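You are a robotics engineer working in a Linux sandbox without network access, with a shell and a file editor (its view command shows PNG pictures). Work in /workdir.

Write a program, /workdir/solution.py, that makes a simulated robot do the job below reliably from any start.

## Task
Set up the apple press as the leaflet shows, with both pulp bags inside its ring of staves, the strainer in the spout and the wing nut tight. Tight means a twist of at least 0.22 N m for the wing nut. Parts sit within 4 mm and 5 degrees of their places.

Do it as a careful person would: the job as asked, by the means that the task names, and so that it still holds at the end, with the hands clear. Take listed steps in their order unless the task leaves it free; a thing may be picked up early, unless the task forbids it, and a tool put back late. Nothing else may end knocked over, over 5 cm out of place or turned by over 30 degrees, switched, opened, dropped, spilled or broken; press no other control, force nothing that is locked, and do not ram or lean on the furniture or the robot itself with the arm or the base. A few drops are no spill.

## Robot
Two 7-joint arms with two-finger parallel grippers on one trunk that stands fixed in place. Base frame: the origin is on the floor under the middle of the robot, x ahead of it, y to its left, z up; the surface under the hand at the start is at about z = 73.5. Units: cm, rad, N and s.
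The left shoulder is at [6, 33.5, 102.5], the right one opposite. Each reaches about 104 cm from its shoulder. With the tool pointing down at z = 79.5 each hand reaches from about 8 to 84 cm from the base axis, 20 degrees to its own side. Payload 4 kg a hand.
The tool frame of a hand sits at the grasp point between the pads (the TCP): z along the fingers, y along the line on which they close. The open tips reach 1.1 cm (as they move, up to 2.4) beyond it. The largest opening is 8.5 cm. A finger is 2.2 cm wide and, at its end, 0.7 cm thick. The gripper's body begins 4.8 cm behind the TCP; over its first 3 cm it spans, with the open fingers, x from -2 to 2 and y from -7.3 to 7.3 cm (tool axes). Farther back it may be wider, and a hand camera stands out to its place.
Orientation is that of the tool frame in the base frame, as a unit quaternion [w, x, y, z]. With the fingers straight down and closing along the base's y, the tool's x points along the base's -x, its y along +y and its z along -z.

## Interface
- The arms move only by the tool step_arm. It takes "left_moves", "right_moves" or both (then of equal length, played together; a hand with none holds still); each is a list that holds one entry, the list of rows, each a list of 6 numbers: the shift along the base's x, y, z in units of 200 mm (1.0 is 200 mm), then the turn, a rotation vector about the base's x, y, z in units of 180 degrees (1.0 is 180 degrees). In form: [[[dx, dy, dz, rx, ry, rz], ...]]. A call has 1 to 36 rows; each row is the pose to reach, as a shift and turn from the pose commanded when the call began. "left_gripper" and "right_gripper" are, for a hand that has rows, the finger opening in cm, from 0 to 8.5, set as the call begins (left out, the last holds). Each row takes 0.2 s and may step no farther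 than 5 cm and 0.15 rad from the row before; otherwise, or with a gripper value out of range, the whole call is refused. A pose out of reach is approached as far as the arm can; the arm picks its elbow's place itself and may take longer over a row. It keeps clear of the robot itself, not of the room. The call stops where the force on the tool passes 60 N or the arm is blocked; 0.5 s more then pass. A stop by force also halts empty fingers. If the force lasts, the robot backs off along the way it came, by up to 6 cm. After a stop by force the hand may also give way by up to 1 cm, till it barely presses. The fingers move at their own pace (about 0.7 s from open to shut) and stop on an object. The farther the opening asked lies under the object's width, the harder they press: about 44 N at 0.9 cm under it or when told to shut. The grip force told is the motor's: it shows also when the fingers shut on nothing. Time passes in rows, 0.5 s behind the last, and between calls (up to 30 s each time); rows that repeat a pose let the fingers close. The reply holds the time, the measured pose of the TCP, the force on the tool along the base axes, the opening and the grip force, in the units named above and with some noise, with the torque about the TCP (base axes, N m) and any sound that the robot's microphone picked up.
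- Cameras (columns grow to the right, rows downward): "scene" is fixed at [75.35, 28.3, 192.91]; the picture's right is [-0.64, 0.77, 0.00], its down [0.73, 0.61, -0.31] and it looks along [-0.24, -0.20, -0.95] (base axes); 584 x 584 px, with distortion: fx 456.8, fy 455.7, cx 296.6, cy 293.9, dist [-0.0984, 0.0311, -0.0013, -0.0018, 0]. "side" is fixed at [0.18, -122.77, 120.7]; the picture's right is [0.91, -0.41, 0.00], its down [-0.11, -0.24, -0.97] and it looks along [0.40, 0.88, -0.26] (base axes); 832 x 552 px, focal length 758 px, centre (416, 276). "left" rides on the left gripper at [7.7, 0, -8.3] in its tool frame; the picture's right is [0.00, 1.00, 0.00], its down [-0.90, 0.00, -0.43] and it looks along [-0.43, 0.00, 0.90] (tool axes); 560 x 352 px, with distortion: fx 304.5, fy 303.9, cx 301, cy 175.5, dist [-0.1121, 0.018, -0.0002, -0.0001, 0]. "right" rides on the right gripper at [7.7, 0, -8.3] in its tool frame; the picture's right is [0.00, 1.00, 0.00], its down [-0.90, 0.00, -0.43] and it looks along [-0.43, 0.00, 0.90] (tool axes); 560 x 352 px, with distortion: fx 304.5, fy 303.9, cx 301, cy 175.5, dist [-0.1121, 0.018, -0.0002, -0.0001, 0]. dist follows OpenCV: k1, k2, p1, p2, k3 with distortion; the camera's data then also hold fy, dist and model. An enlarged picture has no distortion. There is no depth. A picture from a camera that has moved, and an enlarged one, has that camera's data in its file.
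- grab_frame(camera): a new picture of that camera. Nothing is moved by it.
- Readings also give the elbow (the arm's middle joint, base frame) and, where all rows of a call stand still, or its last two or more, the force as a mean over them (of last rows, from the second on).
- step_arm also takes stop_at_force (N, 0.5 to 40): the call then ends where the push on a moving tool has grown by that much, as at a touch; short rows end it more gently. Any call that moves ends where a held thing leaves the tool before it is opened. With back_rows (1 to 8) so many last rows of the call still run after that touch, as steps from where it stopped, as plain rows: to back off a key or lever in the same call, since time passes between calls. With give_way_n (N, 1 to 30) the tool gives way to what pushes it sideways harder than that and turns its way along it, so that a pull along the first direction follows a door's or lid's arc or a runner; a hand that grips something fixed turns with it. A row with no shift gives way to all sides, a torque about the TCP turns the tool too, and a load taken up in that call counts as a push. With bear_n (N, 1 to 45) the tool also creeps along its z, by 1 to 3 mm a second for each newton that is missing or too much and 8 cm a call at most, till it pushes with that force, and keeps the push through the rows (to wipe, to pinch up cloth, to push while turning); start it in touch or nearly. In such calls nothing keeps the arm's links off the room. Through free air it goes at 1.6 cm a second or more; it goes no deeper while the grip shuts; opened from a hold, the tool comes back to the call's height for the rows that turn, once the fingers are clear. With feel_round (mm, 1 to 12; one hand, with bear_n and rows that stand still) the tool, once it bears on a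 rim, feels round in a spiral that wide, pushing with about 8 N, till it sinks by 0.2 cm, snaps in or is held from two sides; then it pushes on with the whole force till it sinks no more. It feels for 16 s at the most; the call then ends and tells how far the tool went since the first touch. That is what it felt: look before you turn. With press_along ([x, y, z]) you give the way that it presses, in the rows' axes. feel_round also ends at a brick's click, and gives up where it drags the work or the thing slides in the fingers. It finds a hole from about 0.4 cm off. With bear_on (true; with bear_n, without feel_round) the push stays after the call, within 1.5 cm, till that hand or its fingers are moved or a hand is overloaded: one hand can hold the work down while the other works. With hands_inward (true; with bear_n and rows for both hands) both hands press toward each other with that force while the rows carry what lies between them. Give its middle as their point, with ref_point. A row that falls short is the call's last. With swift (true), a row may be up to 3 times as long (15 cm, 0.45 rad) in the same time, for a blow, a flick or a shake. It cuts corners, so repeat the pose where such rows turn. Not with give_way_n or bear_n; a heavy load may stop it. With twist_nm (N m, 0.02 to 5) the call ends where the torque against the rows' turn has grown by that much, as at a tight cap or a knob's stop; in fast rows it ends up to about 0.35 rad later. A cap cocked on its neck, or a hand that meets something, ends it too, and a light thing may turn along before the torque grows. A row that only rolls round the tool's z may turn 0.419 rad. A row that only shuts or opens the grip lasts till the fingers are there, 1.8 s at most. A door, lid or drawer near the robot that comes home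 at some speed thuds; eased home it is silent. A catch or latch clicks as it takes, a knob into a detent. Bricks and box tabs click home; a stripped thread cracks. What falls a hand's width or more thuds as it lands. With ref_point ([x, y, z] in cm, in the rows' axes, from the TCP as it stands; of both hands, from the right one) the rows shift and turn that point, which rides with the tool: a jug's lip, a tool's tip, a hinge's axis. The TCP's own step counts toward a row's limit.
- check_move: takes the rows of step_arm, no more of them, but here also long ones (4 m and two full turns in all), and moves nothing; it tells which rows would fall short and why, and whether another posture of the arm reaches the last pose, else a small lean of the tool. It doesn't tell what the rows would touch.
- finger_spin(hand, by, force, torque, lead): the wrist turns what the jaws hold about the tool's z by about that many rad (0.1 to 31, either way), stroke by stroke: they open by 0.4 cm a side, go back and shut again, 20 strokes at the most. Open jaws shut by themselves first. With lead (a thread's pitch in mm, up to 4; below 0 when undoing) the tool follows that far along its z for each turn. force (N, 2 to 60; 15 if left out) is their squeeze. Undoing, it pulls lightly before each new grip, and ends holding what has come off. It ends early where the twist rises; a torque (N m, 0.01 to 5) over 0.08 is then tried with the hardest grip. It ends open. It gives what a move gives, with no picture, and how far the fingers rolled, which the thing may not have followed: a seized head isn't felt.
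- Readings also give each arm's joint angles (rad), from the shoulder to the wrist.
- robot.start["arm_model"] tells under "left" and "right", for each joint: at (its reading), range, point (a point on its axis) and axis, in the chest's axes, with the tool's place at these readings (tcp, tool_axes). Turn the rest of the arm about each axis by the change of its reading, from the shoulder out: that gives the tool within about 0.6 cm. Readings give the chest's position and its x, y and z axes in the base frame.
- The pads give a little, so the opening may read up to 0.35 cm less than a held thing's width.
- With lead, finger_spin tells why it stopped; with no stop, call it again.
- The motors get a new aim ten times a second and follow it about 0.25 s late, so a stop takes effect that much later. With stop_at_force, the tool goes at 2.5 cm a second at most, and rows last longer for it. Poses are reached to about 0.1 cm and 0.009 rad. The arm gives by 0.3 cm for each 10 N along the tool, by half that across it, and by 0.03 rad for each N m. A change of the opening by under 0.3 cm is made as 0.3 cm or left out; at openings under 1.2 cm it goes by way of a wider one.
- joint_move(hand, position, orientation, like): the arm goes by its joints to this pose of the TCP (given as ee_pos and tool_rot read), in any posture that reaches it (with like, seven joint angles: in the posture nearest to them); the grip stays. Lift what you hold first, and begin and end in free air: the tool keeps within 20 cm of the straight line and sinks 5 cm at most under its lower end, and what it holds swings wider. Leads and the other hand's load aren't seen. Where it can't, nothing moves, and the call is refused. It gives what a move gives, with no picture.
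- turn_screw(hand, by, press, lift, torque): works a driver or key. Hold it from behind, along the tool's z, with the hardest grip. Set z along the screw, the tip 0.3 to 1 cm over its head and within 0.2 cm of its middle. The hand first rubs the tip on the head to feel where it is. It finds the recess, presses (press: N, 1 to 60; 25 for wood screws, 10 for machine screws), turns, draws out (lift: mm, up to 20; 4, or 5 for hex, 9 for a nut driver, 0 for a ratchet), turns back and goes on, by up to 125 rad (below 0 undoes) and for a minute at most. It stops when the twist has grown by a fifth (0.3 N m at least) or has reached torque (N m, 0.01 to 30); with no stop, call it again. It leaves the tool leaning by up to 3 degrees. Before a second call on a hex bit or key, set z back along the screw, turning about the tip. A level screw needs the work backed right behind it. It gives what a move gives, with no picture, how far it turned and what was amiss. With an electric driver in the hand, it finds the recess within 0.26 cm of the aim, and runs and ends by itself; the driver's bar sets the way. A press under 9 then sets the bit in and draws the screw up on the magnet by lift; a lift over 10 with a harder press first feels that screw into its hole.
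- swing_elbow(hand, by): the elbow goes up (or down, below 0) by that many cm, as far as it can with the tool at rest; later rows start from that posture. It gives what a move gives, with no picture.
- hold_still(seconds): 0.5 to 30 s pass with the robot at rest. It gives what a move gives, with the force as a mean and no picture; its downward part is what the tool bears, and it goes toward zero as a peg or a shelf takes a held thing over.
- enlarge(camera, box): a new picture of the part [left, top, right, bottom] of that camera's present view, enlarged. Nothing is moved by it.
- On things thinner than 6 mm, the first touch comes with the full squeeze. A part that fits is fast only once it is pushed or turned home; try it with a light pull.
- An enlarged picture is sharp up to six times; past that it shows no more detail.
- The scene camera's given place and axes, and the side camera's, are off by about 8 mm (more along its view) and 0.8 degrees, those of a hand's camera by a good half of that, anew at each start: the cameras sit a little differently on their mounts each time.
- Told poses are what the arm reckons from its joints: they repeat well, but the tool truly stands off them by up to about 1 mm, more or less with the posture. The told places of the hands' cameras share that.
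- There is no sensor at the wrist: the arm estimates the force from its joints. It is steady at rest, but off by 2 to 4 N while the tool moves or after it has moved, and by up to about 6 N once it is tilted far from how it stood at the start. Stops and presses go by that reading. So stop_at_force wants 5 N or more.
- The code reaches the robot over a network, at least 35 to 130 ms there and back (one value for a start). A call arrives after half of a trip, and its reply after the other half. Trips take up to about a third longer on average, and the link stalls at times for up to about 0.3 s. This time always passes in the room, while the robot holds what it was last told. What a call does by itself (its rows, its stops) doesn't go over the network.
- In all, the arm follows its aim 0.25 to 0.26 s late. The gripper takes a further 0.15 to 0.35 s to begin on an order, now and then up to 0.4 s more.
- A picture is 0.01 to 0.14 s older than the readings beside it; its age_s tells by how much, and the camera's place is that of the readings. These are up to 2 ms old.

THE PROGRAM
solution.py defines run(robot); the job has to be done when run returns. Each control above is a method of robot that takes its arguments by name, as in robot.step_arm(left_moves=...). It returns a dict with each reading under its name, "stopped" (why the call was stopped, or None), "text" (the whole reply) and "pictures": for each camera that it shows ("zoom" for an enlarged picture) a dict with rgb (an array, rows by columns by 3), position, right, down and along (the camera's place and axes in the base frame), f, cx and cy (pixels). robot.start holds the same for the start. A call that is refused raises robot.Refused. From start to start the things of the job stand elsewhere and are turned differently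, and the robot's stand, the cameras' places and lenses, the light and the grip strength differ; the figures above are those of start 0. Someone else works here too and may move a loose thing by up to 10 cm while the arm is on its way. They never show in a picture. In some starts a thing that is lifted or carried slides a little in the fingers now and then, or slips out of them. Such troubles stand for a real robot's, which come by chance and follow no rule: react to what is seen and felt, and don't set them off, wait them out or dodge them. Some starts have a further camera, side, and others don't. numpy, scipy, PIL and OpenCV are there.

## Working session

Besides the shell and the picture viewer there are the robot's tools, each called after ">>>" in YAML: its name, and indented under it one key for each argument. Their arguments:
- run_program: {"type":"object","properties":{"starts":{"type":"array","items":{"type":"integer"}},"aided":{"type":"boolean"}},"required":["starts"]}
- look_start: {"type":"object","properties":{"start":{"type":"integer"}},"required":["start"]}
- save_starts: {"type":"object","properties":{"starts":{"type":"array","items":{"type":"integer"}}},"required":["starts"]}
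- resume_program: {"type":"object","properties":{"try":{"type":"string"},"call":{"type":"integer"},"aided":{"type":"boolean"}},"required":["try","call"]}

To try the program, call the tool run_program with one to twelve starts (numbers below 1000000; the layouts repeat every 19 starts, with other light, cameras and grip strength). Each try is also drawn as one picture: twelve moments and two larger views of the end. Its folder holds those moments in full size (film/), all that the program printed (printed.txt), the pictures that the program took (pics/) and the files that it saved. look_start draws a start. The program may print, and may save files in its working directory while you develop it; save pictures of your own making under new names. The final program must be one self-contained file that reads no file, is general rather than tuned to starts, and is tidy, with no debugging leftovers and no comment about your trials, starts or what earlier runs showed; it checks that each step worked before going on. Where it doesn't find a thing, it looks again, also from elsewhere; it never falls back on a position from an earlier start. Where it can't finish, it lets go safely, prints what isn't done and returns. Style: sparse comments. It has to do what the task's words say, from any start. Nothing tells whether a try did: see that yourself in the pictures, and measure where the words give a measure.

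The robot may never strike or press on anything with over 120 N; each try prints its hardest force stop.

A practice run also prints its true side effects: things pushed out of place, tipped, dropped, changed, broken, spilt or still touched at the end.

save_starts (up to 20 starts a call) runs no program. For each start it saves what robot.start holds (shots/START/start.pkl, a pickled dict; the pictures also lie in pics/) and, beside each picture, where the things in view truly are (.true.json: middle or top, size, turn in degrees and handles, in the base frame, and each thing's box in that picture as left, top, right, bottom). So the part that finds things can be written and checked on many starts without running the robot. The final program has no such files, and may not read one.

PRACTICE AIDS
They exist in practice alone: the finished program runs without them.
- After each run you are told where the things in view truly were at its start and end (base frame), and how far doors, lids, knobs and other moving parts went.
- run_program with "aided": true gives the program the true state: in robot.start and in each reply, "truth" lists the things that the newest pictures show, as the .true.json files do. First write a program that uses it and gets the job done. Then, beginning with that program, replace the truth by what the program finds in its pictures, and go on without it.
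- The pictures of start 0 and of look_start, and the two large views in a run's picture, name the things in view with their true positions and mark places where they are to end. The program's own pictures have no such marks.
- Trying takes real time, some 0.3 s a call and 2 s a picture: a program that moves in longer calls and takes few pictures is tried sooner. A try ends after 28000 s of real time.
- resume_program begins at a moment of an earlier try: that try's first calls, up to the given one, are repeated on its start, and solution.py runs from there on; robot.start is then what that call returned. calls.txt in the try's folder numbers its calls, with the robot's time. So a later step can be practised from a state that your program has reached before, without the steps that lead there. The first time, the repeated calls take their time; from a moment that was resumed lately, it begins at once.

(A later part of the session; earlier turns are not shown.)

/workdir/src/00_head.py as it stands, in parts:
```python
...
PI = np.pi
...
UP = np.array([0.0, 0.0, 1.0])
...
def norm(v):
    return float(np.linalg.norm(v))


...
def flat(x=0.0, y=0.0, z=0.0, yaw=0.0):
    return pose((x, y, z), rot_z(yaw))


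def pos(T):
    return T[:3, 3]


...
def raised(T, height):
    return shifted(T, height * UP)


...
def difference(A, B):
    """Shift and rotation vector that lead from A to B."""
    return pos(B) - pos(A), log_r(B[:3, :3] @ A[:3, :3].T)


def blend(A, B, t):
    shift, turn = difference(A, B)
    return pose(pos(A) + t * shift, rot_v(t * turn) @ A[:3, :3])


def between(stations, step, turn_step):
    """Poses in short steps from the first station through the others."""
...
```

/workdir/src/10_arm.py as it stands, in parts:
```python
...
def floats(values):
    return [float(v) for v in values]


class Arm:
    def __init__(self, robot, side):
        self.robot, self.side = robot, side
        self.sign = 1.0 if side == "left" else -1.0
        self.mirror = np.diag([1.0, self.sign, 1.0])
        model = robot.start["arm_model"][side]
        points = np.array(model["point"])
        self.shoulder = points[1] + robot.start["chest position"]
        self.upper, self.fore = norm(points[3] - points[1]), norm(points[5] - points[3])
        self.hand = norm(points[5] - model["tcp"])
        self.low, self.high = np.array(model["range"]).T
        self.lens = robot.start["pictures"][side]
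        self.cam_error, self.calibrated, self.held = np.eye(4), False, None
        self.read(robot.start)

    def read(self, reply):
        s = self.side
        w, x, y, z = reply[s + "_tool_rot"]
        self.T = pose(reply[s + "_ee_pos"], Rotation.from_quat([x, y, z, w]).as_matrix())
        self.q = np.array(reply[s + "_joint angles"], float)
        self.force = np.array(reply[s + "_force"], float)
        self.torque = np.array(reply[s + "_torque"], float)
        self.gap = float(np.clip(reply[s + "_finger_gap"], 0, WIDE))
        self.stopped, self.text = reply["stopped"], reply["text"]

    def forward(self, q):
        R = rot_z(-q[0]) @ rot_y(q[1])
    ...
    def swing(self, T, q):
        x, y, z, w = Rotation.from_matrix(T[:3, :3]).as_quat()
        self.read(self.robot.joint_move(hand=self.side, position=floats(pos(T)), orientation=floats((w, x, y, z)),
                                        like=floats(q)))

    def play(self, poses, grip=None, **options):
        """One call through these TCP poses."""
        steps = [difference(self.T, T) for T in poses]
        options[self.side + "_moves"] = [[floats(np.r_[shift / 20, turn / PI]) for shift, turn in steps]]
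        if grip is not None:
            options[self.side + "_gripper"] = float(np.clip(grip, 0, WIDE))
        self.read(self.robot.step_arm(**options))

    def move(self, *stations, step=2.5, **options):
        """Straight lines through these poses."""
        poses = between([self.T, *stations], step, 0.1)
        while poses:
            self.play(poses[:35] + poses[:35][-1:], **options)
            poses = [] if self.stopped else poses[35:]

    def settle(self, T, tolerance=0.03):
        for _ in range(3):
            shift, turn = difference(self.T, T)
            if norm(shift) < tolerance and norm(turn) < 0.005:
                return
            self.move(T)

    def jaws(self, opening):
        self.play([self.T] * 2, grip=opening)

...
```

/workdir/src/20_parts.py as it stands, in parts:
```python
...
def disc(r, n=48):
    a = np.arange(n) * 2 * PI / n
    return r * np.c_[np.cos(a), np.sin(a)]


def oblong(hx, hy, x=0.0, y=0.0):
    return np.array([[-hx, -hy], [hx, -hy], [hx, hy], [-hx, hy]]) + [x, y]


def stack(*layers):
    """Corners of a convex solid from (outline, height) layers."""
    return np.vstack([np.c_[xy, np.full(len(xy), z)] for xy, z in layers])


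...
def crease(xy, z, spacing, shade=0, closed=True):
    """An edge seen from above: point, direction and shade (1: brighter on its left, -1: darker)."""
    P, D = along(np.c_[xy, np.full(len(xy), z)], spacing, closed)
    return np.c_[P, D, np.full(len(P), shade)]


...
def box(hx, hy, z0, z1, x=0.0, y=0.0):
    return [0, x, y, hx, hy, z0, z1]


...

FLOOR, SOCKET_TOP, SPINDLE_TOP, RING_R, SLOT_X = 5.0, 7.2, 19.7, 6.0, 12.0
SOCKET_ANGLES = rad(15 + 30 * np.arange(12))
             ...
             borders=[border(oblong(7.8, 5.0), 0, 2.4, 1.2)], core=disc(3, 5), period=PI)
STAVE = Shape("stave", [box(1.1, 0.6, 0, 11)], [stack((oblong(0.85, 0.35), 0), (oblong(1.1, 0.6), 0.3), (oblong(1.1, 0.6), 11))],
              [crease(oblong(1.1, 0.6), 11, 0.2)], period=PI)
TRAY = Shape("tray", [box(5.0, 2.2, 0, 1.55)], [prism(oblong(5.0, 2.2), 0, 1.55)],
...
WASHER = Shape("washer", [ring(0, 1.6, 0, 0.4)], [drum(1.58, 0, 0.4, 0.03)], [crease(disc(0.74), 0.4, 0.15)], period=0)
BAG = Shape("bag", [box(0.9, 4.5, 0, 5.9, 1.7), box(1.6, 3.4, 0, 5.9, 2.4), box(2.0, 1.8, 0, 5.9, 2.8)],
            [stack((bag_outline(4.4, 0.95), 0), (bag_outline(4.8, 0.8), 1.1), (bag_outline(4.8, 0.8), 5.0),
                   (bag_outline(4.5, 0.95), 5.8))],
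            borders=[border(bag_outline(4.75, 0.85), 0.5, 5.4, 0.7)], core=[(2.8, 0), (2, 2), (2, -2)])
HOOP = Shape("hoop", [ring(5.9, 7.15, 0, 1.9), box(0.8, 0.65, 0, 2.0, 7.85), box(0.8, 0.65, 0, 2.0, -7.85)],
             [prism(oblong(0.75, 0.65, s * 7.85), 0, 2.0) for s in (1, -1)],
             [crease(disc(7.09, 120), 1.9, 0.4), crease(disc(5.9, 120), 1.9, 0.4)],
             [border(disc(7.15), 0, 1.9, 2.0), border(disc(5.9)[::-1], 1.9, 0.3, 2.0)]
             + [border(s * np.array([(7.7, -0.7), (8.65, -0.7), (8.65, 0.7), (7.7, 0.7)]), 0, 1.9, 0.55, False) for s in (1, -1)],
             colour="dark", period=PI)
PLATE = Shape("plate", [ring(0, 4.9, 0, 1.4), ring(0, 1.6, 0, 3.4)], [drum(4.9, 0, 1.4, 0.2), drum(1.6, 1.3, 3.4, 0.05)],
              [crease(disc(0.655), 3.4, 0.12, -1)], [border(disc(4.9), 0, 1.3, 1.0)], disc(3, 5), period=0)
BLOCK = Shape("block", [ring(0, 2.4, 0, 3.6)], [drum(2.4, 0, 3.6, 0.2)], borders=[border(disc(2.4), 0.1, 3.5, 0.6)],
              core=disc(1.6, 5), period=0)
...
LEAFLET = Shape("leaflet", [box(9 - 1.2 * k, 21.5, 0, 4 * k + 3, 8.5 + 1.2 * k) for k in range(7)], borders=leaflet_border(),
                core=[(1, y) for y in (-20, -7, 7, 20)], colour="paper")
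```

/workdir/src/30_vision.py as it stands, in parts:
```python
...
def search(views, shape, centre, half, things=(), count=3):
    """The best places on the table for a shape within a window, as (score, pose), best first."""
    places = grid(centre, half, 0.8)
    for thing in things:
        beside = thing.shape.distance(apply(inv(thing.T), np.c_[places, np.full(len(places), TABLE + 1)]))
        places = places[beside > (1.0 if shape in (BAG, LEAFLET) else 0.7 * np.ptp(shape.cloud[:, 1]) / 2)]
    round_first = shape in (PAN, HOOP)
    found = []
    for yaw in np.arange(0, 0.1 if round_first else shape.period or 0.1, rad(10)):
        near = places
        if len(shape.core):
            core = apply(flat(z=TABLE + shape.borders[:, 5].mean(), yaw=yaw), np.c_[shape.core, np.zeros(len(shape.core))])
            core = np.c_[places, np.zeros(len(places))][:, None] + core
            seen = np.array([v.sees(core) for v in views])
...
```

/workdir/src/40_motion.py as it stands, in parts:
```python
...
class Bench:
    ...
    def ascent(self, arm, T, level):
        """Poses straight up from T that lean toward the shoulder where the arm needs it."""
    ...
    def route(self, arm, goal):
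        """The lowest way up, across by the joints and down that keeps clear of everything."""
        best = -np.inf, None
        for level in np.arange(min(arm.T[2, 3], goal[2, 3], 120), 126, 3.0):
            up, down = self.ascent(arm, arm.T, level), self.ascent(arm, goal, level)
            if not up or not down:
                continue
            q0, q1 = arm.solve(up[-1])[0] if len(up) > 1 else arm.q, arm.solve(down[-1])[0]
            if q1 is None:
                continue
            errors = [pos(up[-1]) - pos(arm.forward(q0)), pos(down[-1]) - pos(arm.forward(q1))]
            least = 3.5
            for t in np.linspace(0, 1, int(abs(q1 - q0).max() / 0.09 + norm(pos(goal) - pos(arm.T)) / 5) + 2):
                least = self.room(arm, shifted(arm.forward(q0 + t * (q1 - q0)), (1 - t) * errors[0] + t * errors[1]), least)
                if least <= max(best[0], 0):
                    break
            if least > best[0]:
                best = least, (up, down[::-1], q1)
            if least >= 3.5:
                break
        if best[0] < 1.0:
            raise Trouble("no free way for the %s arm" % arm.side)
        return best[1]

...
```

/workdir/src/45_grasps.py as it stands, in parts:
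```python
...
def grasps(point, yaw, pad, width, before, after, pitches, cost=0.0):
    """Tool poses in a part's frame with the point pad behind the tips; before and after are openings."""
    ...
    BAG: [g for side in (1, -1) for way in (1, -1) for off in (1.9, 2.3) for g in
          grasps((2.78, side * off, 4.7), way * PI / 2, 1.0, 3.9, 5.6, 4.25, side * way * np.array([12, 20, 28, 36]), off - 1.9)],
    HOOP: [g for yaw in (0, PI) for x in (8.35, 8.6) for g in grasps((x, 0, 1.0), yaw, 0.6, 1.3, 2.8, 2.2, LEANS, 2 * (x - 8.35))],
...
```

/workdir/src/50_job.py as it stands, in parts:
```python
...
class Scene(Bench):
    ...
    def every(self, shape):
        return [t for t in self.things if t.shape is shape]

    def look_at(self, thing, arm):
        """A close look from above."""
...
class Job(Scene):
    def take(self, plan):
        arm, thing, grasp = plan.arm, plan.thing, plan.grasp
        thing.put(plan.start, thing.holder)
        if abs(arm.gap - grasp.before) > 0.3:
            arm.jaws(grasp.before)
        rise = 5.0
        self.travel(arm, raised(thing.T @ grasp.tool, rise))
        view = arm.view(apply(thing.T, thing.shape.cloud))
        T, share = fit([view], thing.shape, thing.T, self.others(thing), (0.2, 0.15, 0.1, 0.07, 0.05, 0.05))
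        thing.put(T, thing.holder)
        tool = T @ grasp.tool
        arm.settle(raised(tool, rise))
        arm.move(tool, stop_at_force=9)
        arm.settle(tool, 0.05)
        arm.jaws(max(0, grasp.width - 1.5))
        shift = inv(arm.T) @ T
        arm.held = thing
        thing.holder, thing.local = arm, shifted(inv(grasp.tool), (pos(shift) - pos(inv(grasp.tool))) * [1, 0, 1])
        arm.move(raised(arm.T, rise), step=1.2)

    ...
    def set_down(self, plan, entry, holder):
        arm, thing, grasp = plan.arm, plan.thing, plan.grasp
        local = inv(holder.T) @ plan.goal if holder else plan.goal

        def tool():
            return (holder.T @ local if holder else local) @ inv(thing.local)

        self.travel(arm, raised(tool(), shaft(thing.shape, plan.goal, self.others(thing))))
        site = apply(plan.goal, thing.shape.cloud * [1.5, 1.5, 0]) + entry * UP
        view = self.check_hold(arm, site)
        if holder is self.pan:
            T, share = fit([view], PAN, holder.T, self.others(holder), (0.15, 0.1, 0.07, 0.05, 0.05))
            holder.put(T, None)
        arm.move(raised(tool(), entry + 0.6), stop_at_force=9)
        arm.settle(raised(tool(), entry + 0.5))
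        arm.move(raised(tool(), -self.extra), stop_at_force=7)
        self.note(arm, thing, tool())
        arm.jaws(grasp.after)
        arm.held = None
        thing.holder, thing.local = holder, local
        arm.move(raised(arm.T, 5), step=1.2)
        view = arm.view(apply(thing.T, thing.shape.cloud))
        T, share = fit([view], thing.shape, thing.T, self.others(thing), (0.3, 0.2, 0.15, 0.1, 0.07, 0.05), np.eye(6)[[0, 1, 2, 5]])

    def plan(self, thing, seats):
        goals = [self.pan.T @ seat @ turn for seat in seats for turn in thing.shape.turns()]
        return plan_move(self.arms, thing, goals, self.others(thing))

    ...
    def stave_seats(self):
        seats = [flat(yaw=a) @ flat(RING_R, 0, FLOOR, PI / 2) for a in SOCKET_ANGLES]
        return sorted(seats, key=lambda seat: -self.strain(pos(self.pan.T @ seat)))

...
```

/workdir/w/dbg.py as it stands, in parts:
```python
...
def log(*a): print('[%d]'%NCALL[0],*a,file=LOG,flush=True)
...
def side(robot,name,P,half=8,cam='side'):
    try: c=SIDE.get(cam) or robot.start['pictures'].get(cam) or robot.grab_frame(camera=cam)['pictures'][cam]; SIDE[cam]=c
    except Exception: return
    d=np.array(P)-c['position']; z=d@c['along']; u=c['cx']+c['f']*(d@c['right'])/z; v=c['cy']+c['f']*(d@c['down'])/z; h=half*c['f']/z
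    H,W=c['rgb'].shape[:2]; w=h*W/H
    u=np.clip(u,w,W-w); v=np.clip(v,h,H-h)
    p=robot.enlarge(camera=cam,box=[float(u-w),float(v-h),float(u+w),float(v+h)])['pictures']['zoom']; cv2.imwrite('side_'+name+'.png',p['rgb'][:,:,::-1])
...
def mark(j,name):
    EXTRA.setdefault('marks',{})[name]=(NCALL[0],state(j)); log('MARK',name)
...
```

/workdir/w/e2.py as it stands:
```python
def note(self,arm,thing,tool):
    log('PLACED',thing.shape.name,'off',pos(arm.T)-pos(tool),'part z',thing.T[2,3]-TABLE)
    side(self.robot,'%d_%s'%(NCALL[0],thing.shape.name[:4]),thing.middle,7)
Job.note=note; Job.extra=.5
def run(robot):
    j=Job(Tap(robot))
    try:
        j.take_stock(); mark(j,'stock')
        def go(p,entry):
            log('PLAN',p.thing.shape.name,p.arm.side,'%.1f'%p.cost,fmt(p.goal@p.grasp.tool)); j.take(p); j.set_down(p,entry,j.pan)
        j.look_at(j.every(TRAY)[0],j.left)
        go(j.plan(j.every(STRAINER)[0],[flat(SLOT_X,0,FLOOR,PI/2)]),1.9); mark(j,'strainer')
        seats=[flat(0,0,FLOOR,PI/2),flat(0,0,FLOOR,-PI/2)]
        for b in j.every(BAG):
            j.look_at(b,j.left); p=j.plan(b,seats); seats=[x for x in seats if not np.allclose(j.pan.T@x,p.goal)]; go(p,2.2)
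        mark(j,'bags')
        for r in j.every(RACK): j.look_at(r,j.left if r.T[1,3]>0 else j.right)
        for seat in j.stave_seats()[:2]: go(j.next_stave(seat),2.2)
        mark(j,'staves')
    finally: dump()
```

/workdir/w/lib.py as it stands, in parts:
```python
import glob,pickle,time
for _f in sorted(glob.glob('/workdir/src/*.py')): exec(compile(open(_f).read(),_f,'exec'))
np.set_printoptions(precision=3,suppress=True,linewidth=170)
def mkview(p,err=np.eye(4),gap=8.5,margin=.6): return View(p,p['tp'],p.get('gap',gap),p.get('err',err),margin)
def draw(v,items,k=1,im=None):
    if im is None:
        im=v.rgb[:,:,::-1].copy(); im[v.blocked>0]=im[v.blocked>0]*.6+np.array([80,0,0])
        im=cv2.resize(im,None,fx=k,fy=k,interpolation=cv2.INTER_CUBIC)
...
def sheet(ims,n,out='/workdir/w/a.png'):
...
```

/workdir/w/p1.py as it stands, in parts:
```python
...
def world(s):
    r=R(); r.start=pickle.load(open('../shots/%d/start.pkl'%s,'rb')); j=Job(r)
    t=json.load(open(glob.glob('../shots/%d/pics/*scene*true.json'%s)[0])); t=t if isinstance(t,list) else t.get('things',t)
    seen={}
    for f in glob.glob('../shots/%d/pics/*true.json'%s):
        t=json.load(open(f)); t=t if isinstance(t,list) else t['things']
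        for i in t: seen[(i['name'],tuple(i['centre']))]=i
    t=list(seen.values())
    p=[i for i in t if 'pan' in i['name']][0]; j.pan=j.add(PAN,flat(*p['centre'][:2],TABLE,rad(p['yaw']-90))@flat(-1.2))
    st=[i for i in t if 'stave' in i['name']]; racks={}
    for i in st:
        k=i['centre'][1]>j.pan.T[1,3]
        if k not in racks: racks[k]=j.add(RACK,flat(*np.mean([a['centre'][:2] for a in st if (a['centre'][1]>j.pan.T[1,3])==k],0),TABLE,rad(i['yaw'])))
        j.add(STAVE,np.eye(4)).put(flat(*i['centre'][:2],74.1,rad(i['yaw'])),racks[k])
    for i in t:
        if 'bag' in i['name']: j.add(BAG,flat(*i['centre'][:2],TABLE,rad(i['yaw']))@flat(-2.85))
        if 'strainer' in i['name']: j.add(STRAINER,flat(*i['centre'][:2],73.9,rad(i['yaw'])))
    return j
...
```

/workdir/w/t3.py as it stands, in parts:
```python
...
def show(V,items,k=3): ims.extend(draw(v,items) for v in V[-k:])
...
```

>>> run_program:
  starts: [0]

```text
start 0: the program ran to its end; ended at 386 s after 185 calls; force stops 0; side effects: none; picture: runs/008_start0/film.png
truly, at the start (base frame, cm): apple press pan middle [54.5, 2.1, 83.4], turned -90.0 degrees; beech stave middle [46.2, 31.7, 79.6], turned 6.0 degrees; beech stave middle [51.5, 32.3, 79.6], turned 6.0 degrees; beech stave middle [56.9, 32.9, 79.6], turned 6.0 degrees; beech stave middle [46.8, 26.5, 79.6], turned 6.0 degrees; beech stave middle [52.1, 27.1, 79.6], turned 6.0 degrees; beech stave middle [57.5, 27.7, 79.6], turned 6.0 degrees; beech stave middle [34.9, -14.0, 79.6], turned 1.0 degrees; beech stave middle [40.3, -13.9, 79.6], turned 1.0 degrees; beech stave middle [45.7, -13.8, 79.6], turned 1.0 degrees; beech stave middle [35.0, -19.2, 79.6], turned 1.0 degrees; beech stave middle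 [40.4, -19.1, 79.6], turned 1.0 degrees; beech stave middle [45.8, -19.0, 79.6], turned 1.0 degrees; apple pulp bag middle [34.2, 8.1, 76.5], turned 154.0 degrees; apple pulp bag middle [33.6, 53.8, 76.5], turned 16.0 degrees; spout strainer middle [34.6, 27.8, 75.8], turned -95.0 degrees
truly, at the end (base frame, cm): apple press pan middle [54.5, 2.1, 83.4], turned -90.0 degrees; beech stave middle [46.2, 31.7, 79.6], turned 6.0 degrees; beech stave middle [51.5, 32.3, 79.6], turned 6.0 degrees; beech stave middle [61.5, 3.7, 84.0], turned -75.0 degrees; beech stave middle [46.8, 26.5, 79.6], turned 6.0 degrees; beech stave middle [52.1, 27.1, 79.6], turned 6.0 degrees; beech stave middle [61.6, 0.5, 84.0], turned -105.0 degrees; beech stave middle [34.9, -14.0, 79.6], turned 1.0 degrees; beech stave middle [40.3, -13.9, 79.6], turned 1.0 degrees; beech stave middle [45.7, -13.8, 79.6], turned 1.0 degrees; beech stave middle [35.0, -19.2, 79.6], turned 1.0 degrees; beech stave middle [40.4, -19.1, 79.6], turned 1.0 degrees; beech stave middle [45.8, -19.0, 79.6], turned 1.0 degrees; apple pulp bag middle [34.2, 8.1, 76.5], turned 154.0 degrees; apple pulp bag middle [55.8, 4.9, 81.5], turned 89.0 degrees; spout strainer middle [43.7, 2.1, 80.4], turned -90.0 degrees
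```

```bash
cd /workdir && sed -n '/MARK stock/,$p' runs/008_start0/log.txt | cut -c1-210 | sed 's/ M \[[^]]*\]//' | head -120; cat > w/show.py <<'E'
import pickle,sys,cv2,numpy as np
from lib import *
d=sys.argv[1]; o=pickle.load(open('/workdir/runs/%s/out.pkl'%d,'rb')); ims=[]
for a in sys.argv[2:]:
    if not a.isdigit():
        for f in sorted(glob.glob('/workdir/runs/%s/%s*.png'%(d,a))): im=cv2.resize(cv2.imread(f),(560,350)); cv2.putText(im,f.split('/')[-1],(3,14),0,.5,(0,255,255),1); ims.append(im)
        continue
    i=int(a); p=o['pics'][i]; v=mkview(p,margin=p['margin']); im=v.rgb[:,:,::-1].copy()
    for k,f in enumerate([f for f in o['fits'] if i in f['pics']][-3:]):
        for u in f['uv'][f['pics'].index(i)]: cv2.circle(im,(int(u[0]*16),int(u[1]*16)),12,[(0,255,0),(255,255,0),(255,0,255)][k],-1,cv2.LINE_AA,4)
    cv2.putText(im,'%d c%d'%(i,p['call']),(3,14),0,.5,(0,255,255),1); ims.append(im)
sheet(ims,3 if len(ims)!=4 else 2)
E
```

```text
[41] MARK stock
[42]   join r   t127 [ 29.98 -54.02 109.98] g 8.52 F [0.1 1.  0. ]  
[43]   join l   t132 [34.98 28.65 97.5 ] g 8.52 F [0.5 1.1 0.6]  
[44] fit tray pics [19] (34.39 25.30 73.50 y85.3 t0.0) moved [-0.02 -0.03  0.  ] [ 0.   0.  -0.2] share 1.00
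[44] PLAN strainer right 0.1 (43.76 2.16 83.50 y89.9 t0.0)
[45]   step r 2 {'right_gripper': 1.8} t134 [ 29.99 -54.02 109.98] g 1.83 F [-0.2  1.3  0.3]  
[46]   join l   t139 [ 29.99  53.99 110.01] g 8.52 F [1.3 0.9 0.6]  
[47]   join r   t147 [34.64 27.87 95.88] g 1.83 F [ 0.4 -1.6  0.6]  
[48]   step r 6  t149 [34.57 27.88 83.95] g 1.83 F [-1.  -0.2  0.6]  
[49] fit strainer pics [20] (34.64 27.80 73.90 y-96.0 t0.0) moved [ 0.03 -0.09  0.  ] [ 0.    0.   -1.34] share 0.84
[50]   step r 2  t150 [34.58 27.87 83.91] g 1.83 F [-0.9 -0.3  0.9]  
[51]   step r 2  t151 [34.67 27.79 83.91] g 1.83 F [-1.2  0.7  1.4]  
[52]   step r 2  t152 [34.67 27.79 83.89] g 1.83 F [-1.3  0.6  1.3]  
[53]   step r 3 {'stop_at_force': 9} t155 [34.63 27.72 78.82] g 1.83 F [-1.5  0.8  1.9]  
[54]   step r 2  t156 [34.65 27.88 78.99] g 1.83 F [-1.  -0.1  1.3]  
[55]   step r 2  t157 [34.64 27.75 78.85] g 1.83 F [-1.1  0.5  0.6]  
[56]   step r 2  t158 [34.69 27.81 78.87] g 1.83 F [0.1 1.  0.8]  
[57]   step r 2 {'right_gripper': 0.0} t160 [34.67 27.82 78.88] g 0.27 F [-0.9  1.2  1.1]  
[58]   step r 6  t161 [34.61 27.85 83.95] g 0.27 F [-0.4  0.5 -0.9]  
[59]   step r 4  t163 [34.6  27.81 89.89] g 0.27 F [-0.2 -0.8 -0.6]  
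[60]   join r   t166 [43.72  2.13 90.01] g 0.27 F [-0.3 -0.1  0. ]  
[61]   step r 3  t167 [43.72  2.25 87.44] g 0.27 F [ 0.  -0.5  0.6]  
[62] fit strainer pics [21] (43.76 2.40 82.74 y-90.2 t0.6) moved [0.03 0.17 0.28] [ 0.54 -0.    0.  ] share 1.00
[62] fit pan pics [21] (55.77 2.16 73.50 y-179.8 t0.0) moved [0.01 0.02 0.  ] [0.   0.   0.25] share 0.96
[63]   step r 2 {'stop_at_force': 9} t168 [43.77  2.12 85.94] g 0.27 F [-1.5  0.1  1.7]  
[64]   step r 2  t169 [43.86  2.19 85.83] g 0.27 F [-2.2 -0.3  0.8]  
[65]   step r 2  t170 [43.8   2.14 85.95] g 0.27 F [-1.8 -0.4  0.5]  
[66]   step r 2  t171 [43.76  2.15 85.89] g 0.27 F [-1.2  0.7 -0.6]  
[67]   step r 3 {'stop_at_force': 7} t173 [43.76  2.24 83.85] g 0.27 F [-1.2  0.5  1.8] stopped in row 3 (right hand): the force on the tool changed by as much as was asked; the commanded 
[67] PLACED strainer off [-0.01  0.09  0.37] part z 5.369984034100398
[69]   step r 2 {'right_gripper': 1.5} t175 [43.76  2.24 83.84] g 1.47 F [-1.2 -0.1  1.5]  
[70]   step r 6  t176 [43.75  2.22 88.86] g 1.47 F [-1.7  0.6 -0.4]  
[71] fit strainer pics [22] (43.83 0.84 76.37 y-90.0 t0.0) moved [ 0.06 -1.29 -2.13] [ 0.    0.   -0.18] share 0.61
[71] MARK strainer
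[72]   join r   t184 [ 29.95 -53.95 109.97] g 1.47 F [ 1.1 -1.6 -1.3]  
[73]   join l   t187 [30.42 55.02 99.66] g 8.52 F [2.2 0.2 1.5]  
[74] fit bag pics [23] (30.97 53.08 73.50 y15.7 t0.0) moved [0.03 0.05 0.  ] [ 0.    0.   -0.76] share 1.00
[74] PLAN bag left 1.6 (53.03 4.94 84.38 y-179.8 t20.0)
[75]   step l 2 {'left_gripper': 5.6} t189 [30.43 55.02 99.67] g 5.64 F [2.2 0.3 1.4]  
[76]   join l   t196 [32.91 56.47 87.37] g 5.64 F [-0.4 -0.6 -0.1]  
[77]   step l 3  t197 [32.88 56.44 84.41] g 5.64 F [-0.3 -0.8  1.2]  
[78] fit bag pics [24] (31.01 53.06 73.50 y16.1 t0.0) moved [ 0.04 -0.02  0.  ] [0.   0.   0.36] share 0.71
[79]   step l 2  t198 [32.93 56.48 84.36] g 5.64 F [3.2 0.4 1.1]  
[80]   step l 2  t199 [32.93 56.47 84.36] g 5.64 F [3.2 0.4 1.1]  
[81]   step l 2  t200 [32.95 56.48 84.35] g 5.64 F [-1.9 -0.3 -1.1]  
[82]   step l 3 {'stop_at_force': 9} t203 [32.93 56.39 79.36] g 5.64 F [ 1.1 -0.1  0.5]  
[83]   step l 2  t204 [32.83 56.55 79.41] g 5.64 F [ 1.  -0.5  1.3]  
[84]   step l 2  t205 [32.95 56.43 79.42] g 5.64 F [0.  1.7 0.3]  
[85]   step l 2  t206 [33.   56.45 79.33] g 5.64 F [ 1.9  0.7 -0.6]  
[86]   step l 2 {'left_gripper': 2.4} t207 [32.95 56.45 79.35] g 3.96 F [1.3 0.5 1.3]  
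[87]   step l 6  t209 [32.94 56.44 84.4 ] g 3.96 F [ 0.6  2.6 -0.7]  
[88]   step l 10  t212 [ 32.92  56.41 105.39] g 3.96 F [ 2.2  1.3 -0.2]  
[89]   join l   t222 [ 53.03   4.92 105.38] g 3.96 F [ 0.9 -0.6 -1.1]  
[90]   step l 4  t224 [ 53.02   4.97 100.36] g 3.96 F [-0.3  1.1 -0.7]  
[91] fit bag pics [25] (55.84 2.30 94.45 y89.9 t1.3) moved [ 0.11  0.09 -0.06] [0.   1.28 0.01] share 0.67
[91] fit pan pics [25] (55.74 2.09 73.50 y-179.8 t0.0) moved [-0.03 -0.07  0.  ] [0. 0. 0.] share 0.75
[92]   step l 7 {'stop_at_force': 9} t230 [53.03  4.85 87.09] g 3.96 F [-1.3  2.  -1.7]  
[93]   step l 2  t231 [53.07  4.87 87.01] g 3.96 F [ 0.8 -0.2 -0.8]  
[94]   step l 2  t232 [53.02  4.84 87.05] g 3.96 F [ 0.1  0.9 -1.5]  
[95]   step l 3 {'stop_at_force': 7} t234 [53.03  4.85 84.37] g 3.96 F [1.5 0.3 1.1] stopped in row 3 (left hand): the force on the tool changed by as much as was asked; the commanded pose
[95] PLACED bag off [ 0.01 -0.01  0.04] part z 5.0281861116629045
[97]   step l 2 {'left_gripper': 4.25} t236 [53.03  4.85 84.37] g 4.29 F [1.5 0.4 1. ]  
[98]   step l 6  t238 [52.96  4.81 89.39] g 4.29 F [ 3.   0.7 -0.4]  
[99] fit bag pics [26] (55.38 2.13 78.75 y89.2 t0.0) moved [-0.36  0.04  0.25] [ 0.    0.   -0.98] share 0.68
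[100]   step l 6  t240 [ 52.97   4.87 101.33] g 4.29 F [1.6 1.7 0. ]  
[101]   join l   t246 [ 31.93  56.69 101.44] g 4.29 F [ 2.4  0.7 -0.4]  
[102]   step l 2  t247 [31.9  56.65 99.59] g 4.29 F [ 1.6 -0.2  0.2]  
[103] fit bag pics [27] (30.90 52.96 73.50 y19.2 t0.0) moved [-0.05 -0.01  0.  ] [0.   0.   3.19] share 0.00
[103] PLAN bag left 2.9 (53.02 -0.70 84.38 y-179.8 t20.0)
[104]   step l 2 {'left_gripper': 5.6} t249 [31.91 56.65 99.6 ] g 5.55 F [ 1.6 -0.2  0.1]  
[105]   join l   t252 [34.45 51.3  87.42] g 5.55 F [-0.8 -0.4 -1.4]  
[106]   step l 3  t254 [34.38 51.3  84.36] g 5.55 F [-0.2 -0.5 -0.5]  
[107] fit bag pics [28] (30.90 52.96 73.50 y19.2 t0.0) moved [0. 0. 0.] [0. 0. 0.] share 0.00
[108]   step l 2  t255 [34.43 51.27 84.37] g 5.55 F [-0.1 -0.1 -0.7]  
[109]   step l 3 {'stop_at_force': 9} t257 [34.43 51.28 79.36] g 5.55 F [ 0.2  1.1 -0.5]  
[110]   step l 2  t258 [34.44 51.3  79.38] g 5.55 F [ 1.2  0.6 -1.5]  
[111]   step l 2  t259 [34.44 51.29 79.38] g 5.55 F [-1.7 -2.3 -0.3]  
[112]   step l 2 {'left_gripper': 2.4} t261 [34.43 51.29 79.38] g 2.37 F [-1.7 -2.3 -0.4]  
[113]   step l 6  t263 [34.47 51.29 84.42] g 2.37 F [-0.5  0.2  0.3]  
[114]   step l 10  t266 [ 34.44  51.29 105.41] g 2.37 F [ 1.5  0.9 -0.5]  
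[115]   join l   t270 [ 53.02  -0.73 105.4 ] g 2.37 F [ 1.   3.1 -1.4]  
[116]   step l 4  t272 [ 52.98  -0.66 100.43] g 2.37 F [3.  1.5 0.6]  
[117] fit bag pics [29] (55.20 2.25 94.79 y-89.8 t6.4) moved [-0.49  0.12  0.25] [-0.02  6.33 -0.  ] share 0.29
[117] fit pan pics [29] (55.71 2.10 73.50 y-179.9 t0.0) moved [-0.03  0.01  0.  ] [ 0.    0.   -0.07] share 0.86
[118]   step l 7 {'stop_at_force': 9} t278 [53.04 -0.69 87.17] g 2.37 F [ 3.1  0.  -0.1]  
[119]   step l 2  t279 [53.01 -0.68 87.08] g 2.37 F [0.7 0.3 0.2]  
[120]   step l 3 {'stop_at_force': 7} t281 [52.97 -0.7  83.92] g 2.37 F [ 2.  -0.7 -0.7]  
[120] PLACED bag off [-0.02 -0.01 -0.47] part z 4.55706001211712
[122]   step l 2 {'left_gripper': 4.25} t282 [52.96 -0.7  83.91] g 4.29 F [ 2.  -0.7 -0.7]  
[123]   step l 6  t284 [52.94 -0.71 88.93] g 4.29 F [ 0.3  0.8 -1.8]  
[124] fit bag pics [30] (55.04 1.94 78.79 y-87.9 t0.0) moved [-0.68 -0.15  0.29] [0.   0.   1.97] share 0.33
[124] MARK bags
[125]   step l 6  t286 [ 52.93  -0.71 100.94] g 4.29 F [ 1.3  0.8 -0.8]  
[126]   join l   t290 [ 51.33  33.1  100.98] g 4.29 F [ 1.1 -1.2  2.1]  
[127]   step l 3  t291 [51.25 33.09 97.83] g 4.29 F [2.6 0.8 0.7]  
[128] fit rack pics [31] (51.85 29.76 73.50 y6.8 t0.0) moved [-0.04  0.02  0.  ] [ 0.    0.   -0.71] share 0.95
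[129]   join l   t296 [ 30.    54.03 110.06] g 4.29 F [ 0.7 -0.4 -0.8]  
[130]   join r   t299 [ 39.78 -19.83  97.85] g 1.47 F [ 0.  -0.3  0.7]  
[131] fit rack pics [32] (40.44 -16.47 73.50 y1.3 t0.0) moved [0.02 0.04 0.  ] [ 0.    0.   -0.23] share 0.96
[131] PLAN stave left 0.4 (61.51 0.55 90.27 y-104.9 t0.0)
[132]   step l 2 {'left_gripper': 2.6} t301 [ 30.01  54.02 110.01] g 2.55 F [ 0.7 -0.4  0.4]  
[133]   join r   t304 [ 29.97 -54.05 110.04] g 1.47 F [-0.5 -0.1 -1.3]  
[134]   join l   t309 [57.45 27.85 93.81] g 2.55 F [-0.2  0.7 -0.3]  
[135]   step l 3  t310 [57.62 27.73 90.86] g 2.55 F [ 0.6 -0.8  0.2]  
[136] fit stave pics [33] (57.71 27.74 74.10 y-173.1 t0.0) moved [ 0.19 -0.07  0.  ] [0.   0.   0.11] share 0.90
[137]   step l 2  t311 [57.69 27.81 90.98] g 2.55 F [ 1.4  0.6 -0.3]  
[138]   step l 2  t312 [57.73 27.71 90.85] g 2.55 F [ 0.  -0.2  0.5]  
[139]   step l 2  t313 [57.68 27.77 90.85] g 2.55 F [ 2.9 -1.4 -0.5]  
[140]   step l 3 {'stop_at_force': 9} t316 [57.68 27.71 85.82] g 2.55 F [-0.4  0.   2.3]  
[141]   step l 2  t317 [57.78 27.76 85.98] g 2.55 F [0.4 0.5 1.8]  
[142]   step l 2  t318 [57.67 27.7  85.8 ] g 2.55 F [1.  0.4 0.8]  
[143]   step l 2  t319 [57.73 27.77 85.87] g 2.55 F [ 0.3  1.2 -1.7]  
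[144]   step l 2 {'left_gripper': 0.0} t321 [57.73 27.77 85.87] g 1.2 F [ 0.2  1.3 -1.6]  
[145]   step l 6  t323 [57.73 27.76 90.88] g 1.2 F [-0.8 -0.1 -1.6]  
[146]   step l 5  t324 [57.69 27.78 99.93] g 1.2 F [-0.1 -0.6 -0.9]  
[147]   join l   t330 [61.53  0.54 99.92] g 1.2 F [0.5 0.4 0. ]  
[148]   step l 2  t331 [61.47  0.6  98.24] g 1.2 F [-0.2 -1.2  1.1]  
[149] fit stave pics [34] (61.53 0.80 86.39 y75.3 t0.8) moved [ 0.07  0.26 -0.08] [ 0.9  -0.24  0.  ] share 1.00
[149] fit pan pics [34] (55.78 2.12 73.50 y-179.9 t0.0) moved [0.06 0.02 0.  ] [ 0.  0. -0.] share 0.91
[150]   step l 4 {'stop_at_force': 9} t334 [61.61  0.64 93.02] g 1.2 F [ 0.   1.9 -1.7]  
```

```bash
cd /workdir/w && python show.py 008_start0 20 21 22 24 25 26 33 34 35 side_67 side_95 side_15; grep -m1 -o 'stopped in row.*' ../runs/008_start0/log.txt; sed -n '/^\[150\]/,/^\[161\]/p' ../runs/008_start0/log.txt | cut -c1-150| sed 's/ M \[[^]]*\]//'
```

```text
stopped in row 3 (right hand): the force on the tool changed by as much as was asked; the commanded pose now lies on the row's line, as far along as the tool got ["stopped in row 3 (right hand): the force on the tool changed by as much as was asked; the commanded pose now lies on the row's line, as far along as the tool got"]
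[150]   step l 4 {'stop_at_force': 9} t334 [61.61  0.64 93.02] g 1.2 F [ 0.   1.9 -1.7]  
[151]   step l 2  t335 [61.6   0.63 93.03] g 1.2 F [ 0.1  1.8 -1.8]  
[152]   step l 2  t336 [61.54  0.57 92.94] g 1.2 F [-0.7 -1.2  0. ]  
[153]   step l 2  t337 [61.61  0.65 92.93] g 1.2 F [ 0.9  1.  -0.8]  
[154]   step l 3 {'stop_at_force': 7} t339 [61.53  0.46 90.31] g 1.2 F [-0.4 -1.   1. ] stopped in row 3 (left hand): the force 
[154] PLACED stave off [-0.05 -0.14  0.04] part z 5.041040564542129
[156]   step l 2 {'left_gripper': 1.9} t340 [61.53  0.46 90.31] g 1.89 F [-0.1 -0.4  0.7]  
[157]   step l 6  t342 [61.57  0.49 95.31] g 1.89 F [1.5 0.1 0.3]  
[158] fit stave pics [35] (61.55 0.52 78.24 y75.3 t0.0) moved [-0.02 -0.06 -0.26] [0.   0.   0.18] share 0.99
[158] PLAN stave left 0.4 (61.50 3.94 90.25 y-74.9 t10.0)
[159]   step l 2 {'left_gripper': 2.6} t344 [61.57  0.5  95.29] g 2.55 F [1.4 0.2 0.3]  
[160]   step l 3  t345 [61.52  0.48 99.86] g 2.55 F [ 0.4 -0.4  0.4]  
[161]   join l   t350 [56.58 32.98 99.78] g 2.55 F [ 0.8 -0.8  0. ]  
```

View /workdir/w/a.png

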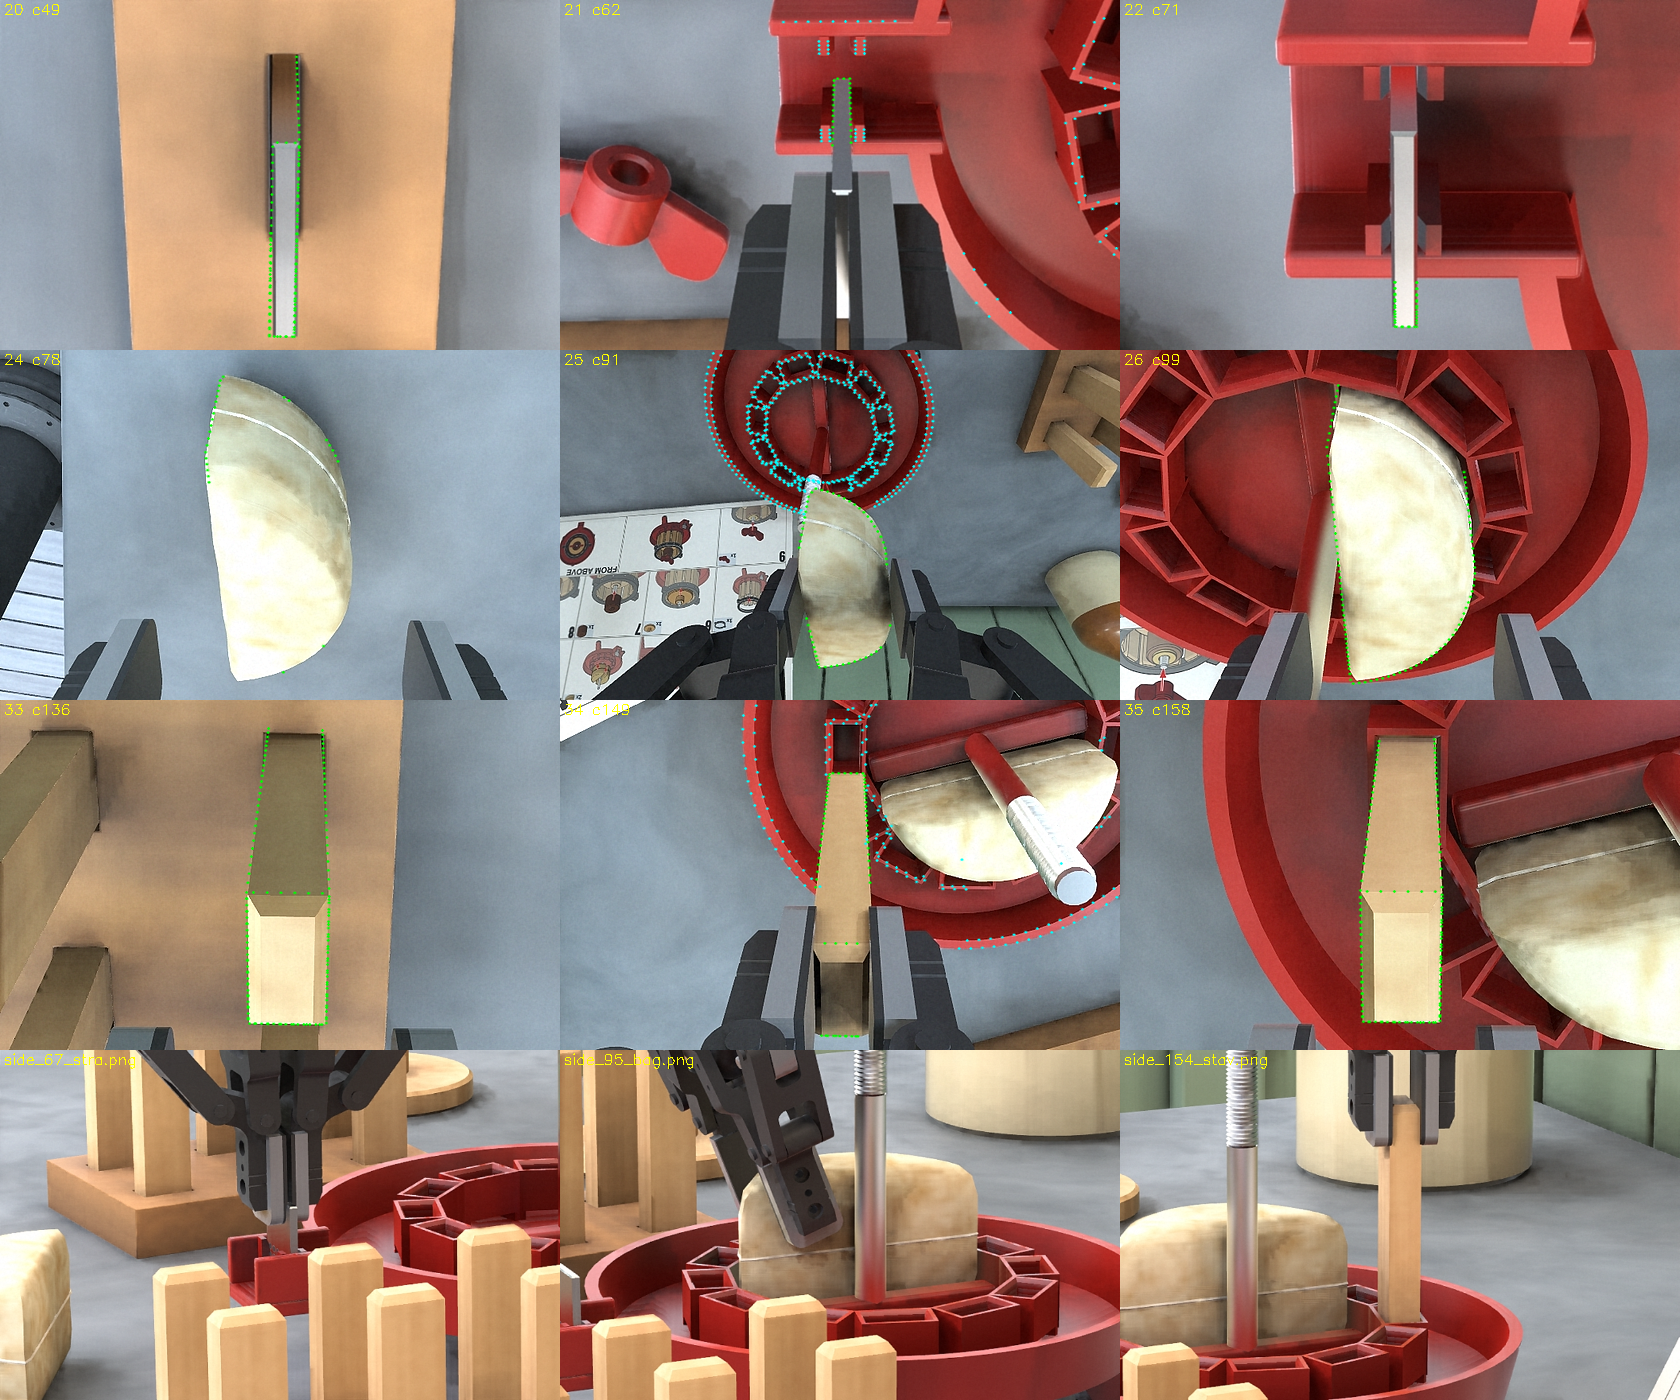

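```bash
cd /workdir && python - <<'E'
s=open('src/10_arm.py').read()
s=s.replace('''        self.read(robot.start)

    def read(self, reply):
''','''        self.read(robot.start)

    def read(self, reply, aim=None):
''').replace('''        self.stopped, self.text = reply["stopped"], reply["text"]
''','''        self.stopped, self.text = reply["stopped"], reply["text"]
        self.aim = aim if aim is not None and not self.stopped and norm(pos(aim) - pos(self.T)) < 0.3 else self.T
''').replace('''like=floats(q)))''','''like=floats(q)), T)''').replace('steps = [difference(self.T, T) for T in poses]','steps = [difference(self.aim, T) for T in poses]')
s=s.replace('self.read(self.robot.step_arm(**options))','self.read(self.robot.step_arm(**options), poses[-1])').replace('between([self.T, *stations]','between([self.aim, *stations]').replace('self.play([self.T] * 2','self.play([self.aim] * 2')
s=s.replace('''    def settle(self, T, tolerance=0.03):
        for _ in range(3):
            shift, turn = difference(self.T, T)
            if norm(shift) < tolerance and norm(turn) < 0.005:
                return
            self.move(T)
''','''    def settle(self, T, tolerance=0.06):
        for _ in range(3):
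            shift, turn = difference(self.T, T)
            if norm(shift * [1, 1, 0.5]) < tolerance and norm(turn) < 0.007:
                return
            self.aim = blend(self.aim, self.T, 0.4)
            self.move(T)
''')
open('src/10_arm.py','w').write(s)
s=open('src/20_parts.py').read()
s=s.replace('''[stack((oblong(0.85, 0.35), 0), (oblong(1.1, 0.6), 0.3), (oblong(1.1, 0.6), 11))],
              [crease(oblong(1.1, 0.6), 11, 0.2)], period=PI)''','''
              [stack((oblong(0.9, 0.4), 0), (oblong(1.1, 0.6), 0.2), (oblong(1.1, 0.6), 10.8), (oblong(0.9, 0.4), 11))],
              [crease(oblong(0.9, 0.4), 11, 0.12)], period=PI)''').replace('[box(1.1, 0.6, 0, 11)], \n','[box(1.1, 0.6, 0, 11)],\n')
s=s.replace('return r * np.c_[np.cos(a), np.sin(a)]\n\n\ndef leaflet','return r * np.c_[np.cos(a), np.sin(a)] - [BAG_X, 0]\n\n\ndef leaflet')
s=s.replace('RING_R, SLOT_X = 5.0, 7.2, 19.7, 6.0, 12.0','RING_R, SLOT_X, BAG_X = 5.0, 7.2, 19.7, 6.0, 12.0, 2.8')
s=s.replace('[box(0.9, 4.5, 0, 5.9, 1.7), box(1.6, 3.4, 0, 5.9, 2.4), box(2.0, 1.8, 0, 5.9, 2.8)]','[box(0.9, 4.5, 0, 5.9, -1.1), box(1.6, 3.4, 0, 5.9, -0.4), box(2.0, 1.8, 0, 5.9)]').replace('core=[(2.8, 0), (2, 2), (2, -2)]','core=[(0, 0), (-0.8, 2), (-0.8, -2)]')
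open('src/20_parts.py','w').write(s)
s=open('src/45_grasps.py').read()
s=s.replace('grasps((2.78, side','grasps((0, side')
open('src/45_grasps.py','w').write(s)
s=open('src/30_vision.py').read()
s=s.replace('(1.0 if shape in (BAG, LEAFLET) else 0.7 * np.ptp(shape.cloud[:, 1]) / 2)','0.7 * min(*shape.high[:2], *-shape.low[:2])')
open('src/30_vision.py','w').write(s)
s=open('src/50_job.py').read()
s=s.replace('stop_at_force=7)','stop_at_force=13)').replace('0.07, 0.05), np.eye(6)[[0, 1, 2, 5]])','0.07, 0.05))').replace('arm.settle(tool, 0.05)','arm.settle(tool, 0.08)').replace('''        arm.settle(raised(tool, rise))
        arm.move(tool, stop''','''        arm.move(raised(tool, rise - 1), tool, stop''').replace('raised(arm.T, rise), step','raised(arm.aim, rise), step').replace('raised(arm.T, 5), step','raised(arm.aim, 5), step').replace('arm.move(raised(tool(), entry + 0.6), stop','arm.move(raised(tool(), entry + 0.5), stop')
open('src/50_job.py','w').write(s)
s=open('src/40_motion.py').read()
s=s.replace('self.ascent(arm, arm.T, level)','self.ascent(arm, arm.aim, level)')
open('src/40_motion.py','w').write(s)
s=open('w/p1.py').read()
s=s.replace('@flat(-2.85)','').replace('seats=[flat(0,0,FLOOR,PI/2),flat(0,0,FLOOR,-PI/2)]','seats=[flat(0,BAG_X,FLOOR,PI/2),flat(0,-BAG_X,FLOOR,-PI/2)]')
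open('w/p1.py','w').write(s)
s=open('w/e2.py').read()
s=s.replace('seats=[flat(0,0,FLOOR,PI/2),flat(0,0,FLOOR,-PI/2)]','seats=[flat(0,BAG_X,FLOOR,PI/2),flat(0,-BAG_X,FLOOR,-PI/2)]').replace('stave_seats()[:2]','stave_seats()')
s=s.replace("        mark(j,'staves')\n","""        mark(j,'staves'); j.extra=1.2
        for sh,seat,entry,a in ((HOOP,flat(0,0,14.5,PI/2),1.7,j.right),(PLATE,flat(z=11),8.9,j.left),(BLOCK,flat(z=14.4),5.5,j.right),(WASHER,flat(z=18.3),1.5,j.left)):
            t=j.every(sh)[0]
            if sh is not WASHER: j.look_at(t,a)
            go(j.plan(t,[seat]),entry); mark(j,sh.name)
            side(j.robot,'after_'+sh.name,pos(j.pan.T)+15*UP,7)
""").replace("    side(self.robot,'%d_%s'","    if thing.shape is not STAVE: side(self.robot,'%d_%s'")
open('w/e2.py','w').write(s)
E
./build.sh w/e2.py
```

```text
(no output)
```

>>> run_program:
  starts: [0]

```text
start 0: the program ran to its end; ended at 959 s after 415 calls; force stops 0; side effects: none; picture: runs/009_start0/film.png
truly, at the start (base frame, cm): apple press pan middle [54.5, 2.1, 83.4], turned -90.0 degrees; beech stave middle [46.2, 31.7, 79.6], turned 6.0 degrees; beech stave middle [51.5, 32.3, 79.6], turned 6.0 degrees; beech stave middle [56.9, 32.9, 79.6], turned 6.0 degrees; beech stave middle [46.8, 26.5, 79.6], turned 6.0 degrees; beech stave middle [52.1, 27.1, 79.6], turned 6.0 degrees; beech stave middle [57.5, 27.7, 79.6], turned 6.0 degrees; beech stave middle [34.9, -14.0, 79.6], turned 1.0 degrees; beech stave middle [40.3, -13.9, 79.6], turned 1.0 degrees; beech stave middle [45.7, -13.8, 79.6], turned 1.0 degrees; beech stave middle [35.0, -19.2, 79.6], turned 1.0 degrees; beech stave middle [40.4, -19.1, 79.6], turned 1.0 degrees; beech stave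 middle [45.8, -19.0, 79.6], turned 1.0 degrees; apple pulp bag middle [34.2, 8.1, 76.5], turned 154.0 degrees; apple pulp bag middle [33.6, 53.8, 76.5], turned 16.0 degrees; spout strainer middle [34.6, 27.8, 75.8], turned -95.0 degrees
truly, at the end (base frame, cm): apple press pan middle [54.5, 2.1, 83.4], turned -90.0 degrees; beech stave middle [51.5, 6.4, 84.0], turned 45.0 degrees; beech stave middle [54.2, 7.9, 84.0], turned 16.0 degrees; beech stave middle [51.5, -2.1, 84.0], turned -45.0 degrees; beech stave middle [49.9, 3.7, 84.0], turned -105.0 degrees; beech stave middle [49.9, 0.6, 84.0], turned 105.0 degrees; beech stave middle [54.2, -3.7, 84.0], turned -15.0 degrees; beech stave middle [57.3, -3.7, 84.0], turned -165.0 degrees; beech stave middle [60.0, -2.1, 84.0], turned -135.0 degrees; beech stave middle [61.5, 0.6, 84.0], turned 75.0 degrees; beech stave middle [57.3, 7.9, 84.0], turned 165.0 degrees; beech stave middle [60.0, 6.4, 84.0], turned 135.0 degrees; beech stave middle [61.5, 3.7, 84.0], turned -74.0 degrees; apple pulp bag middle [56.0, -0.7, 81.5], turned -89.0 degrees; apple pulp bag middle [55.8, 5.1, 81.5], turned 86.0 degrees; spout strainer middle [43.8, 2.1, 80.4], turned -90.0 degrees
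```

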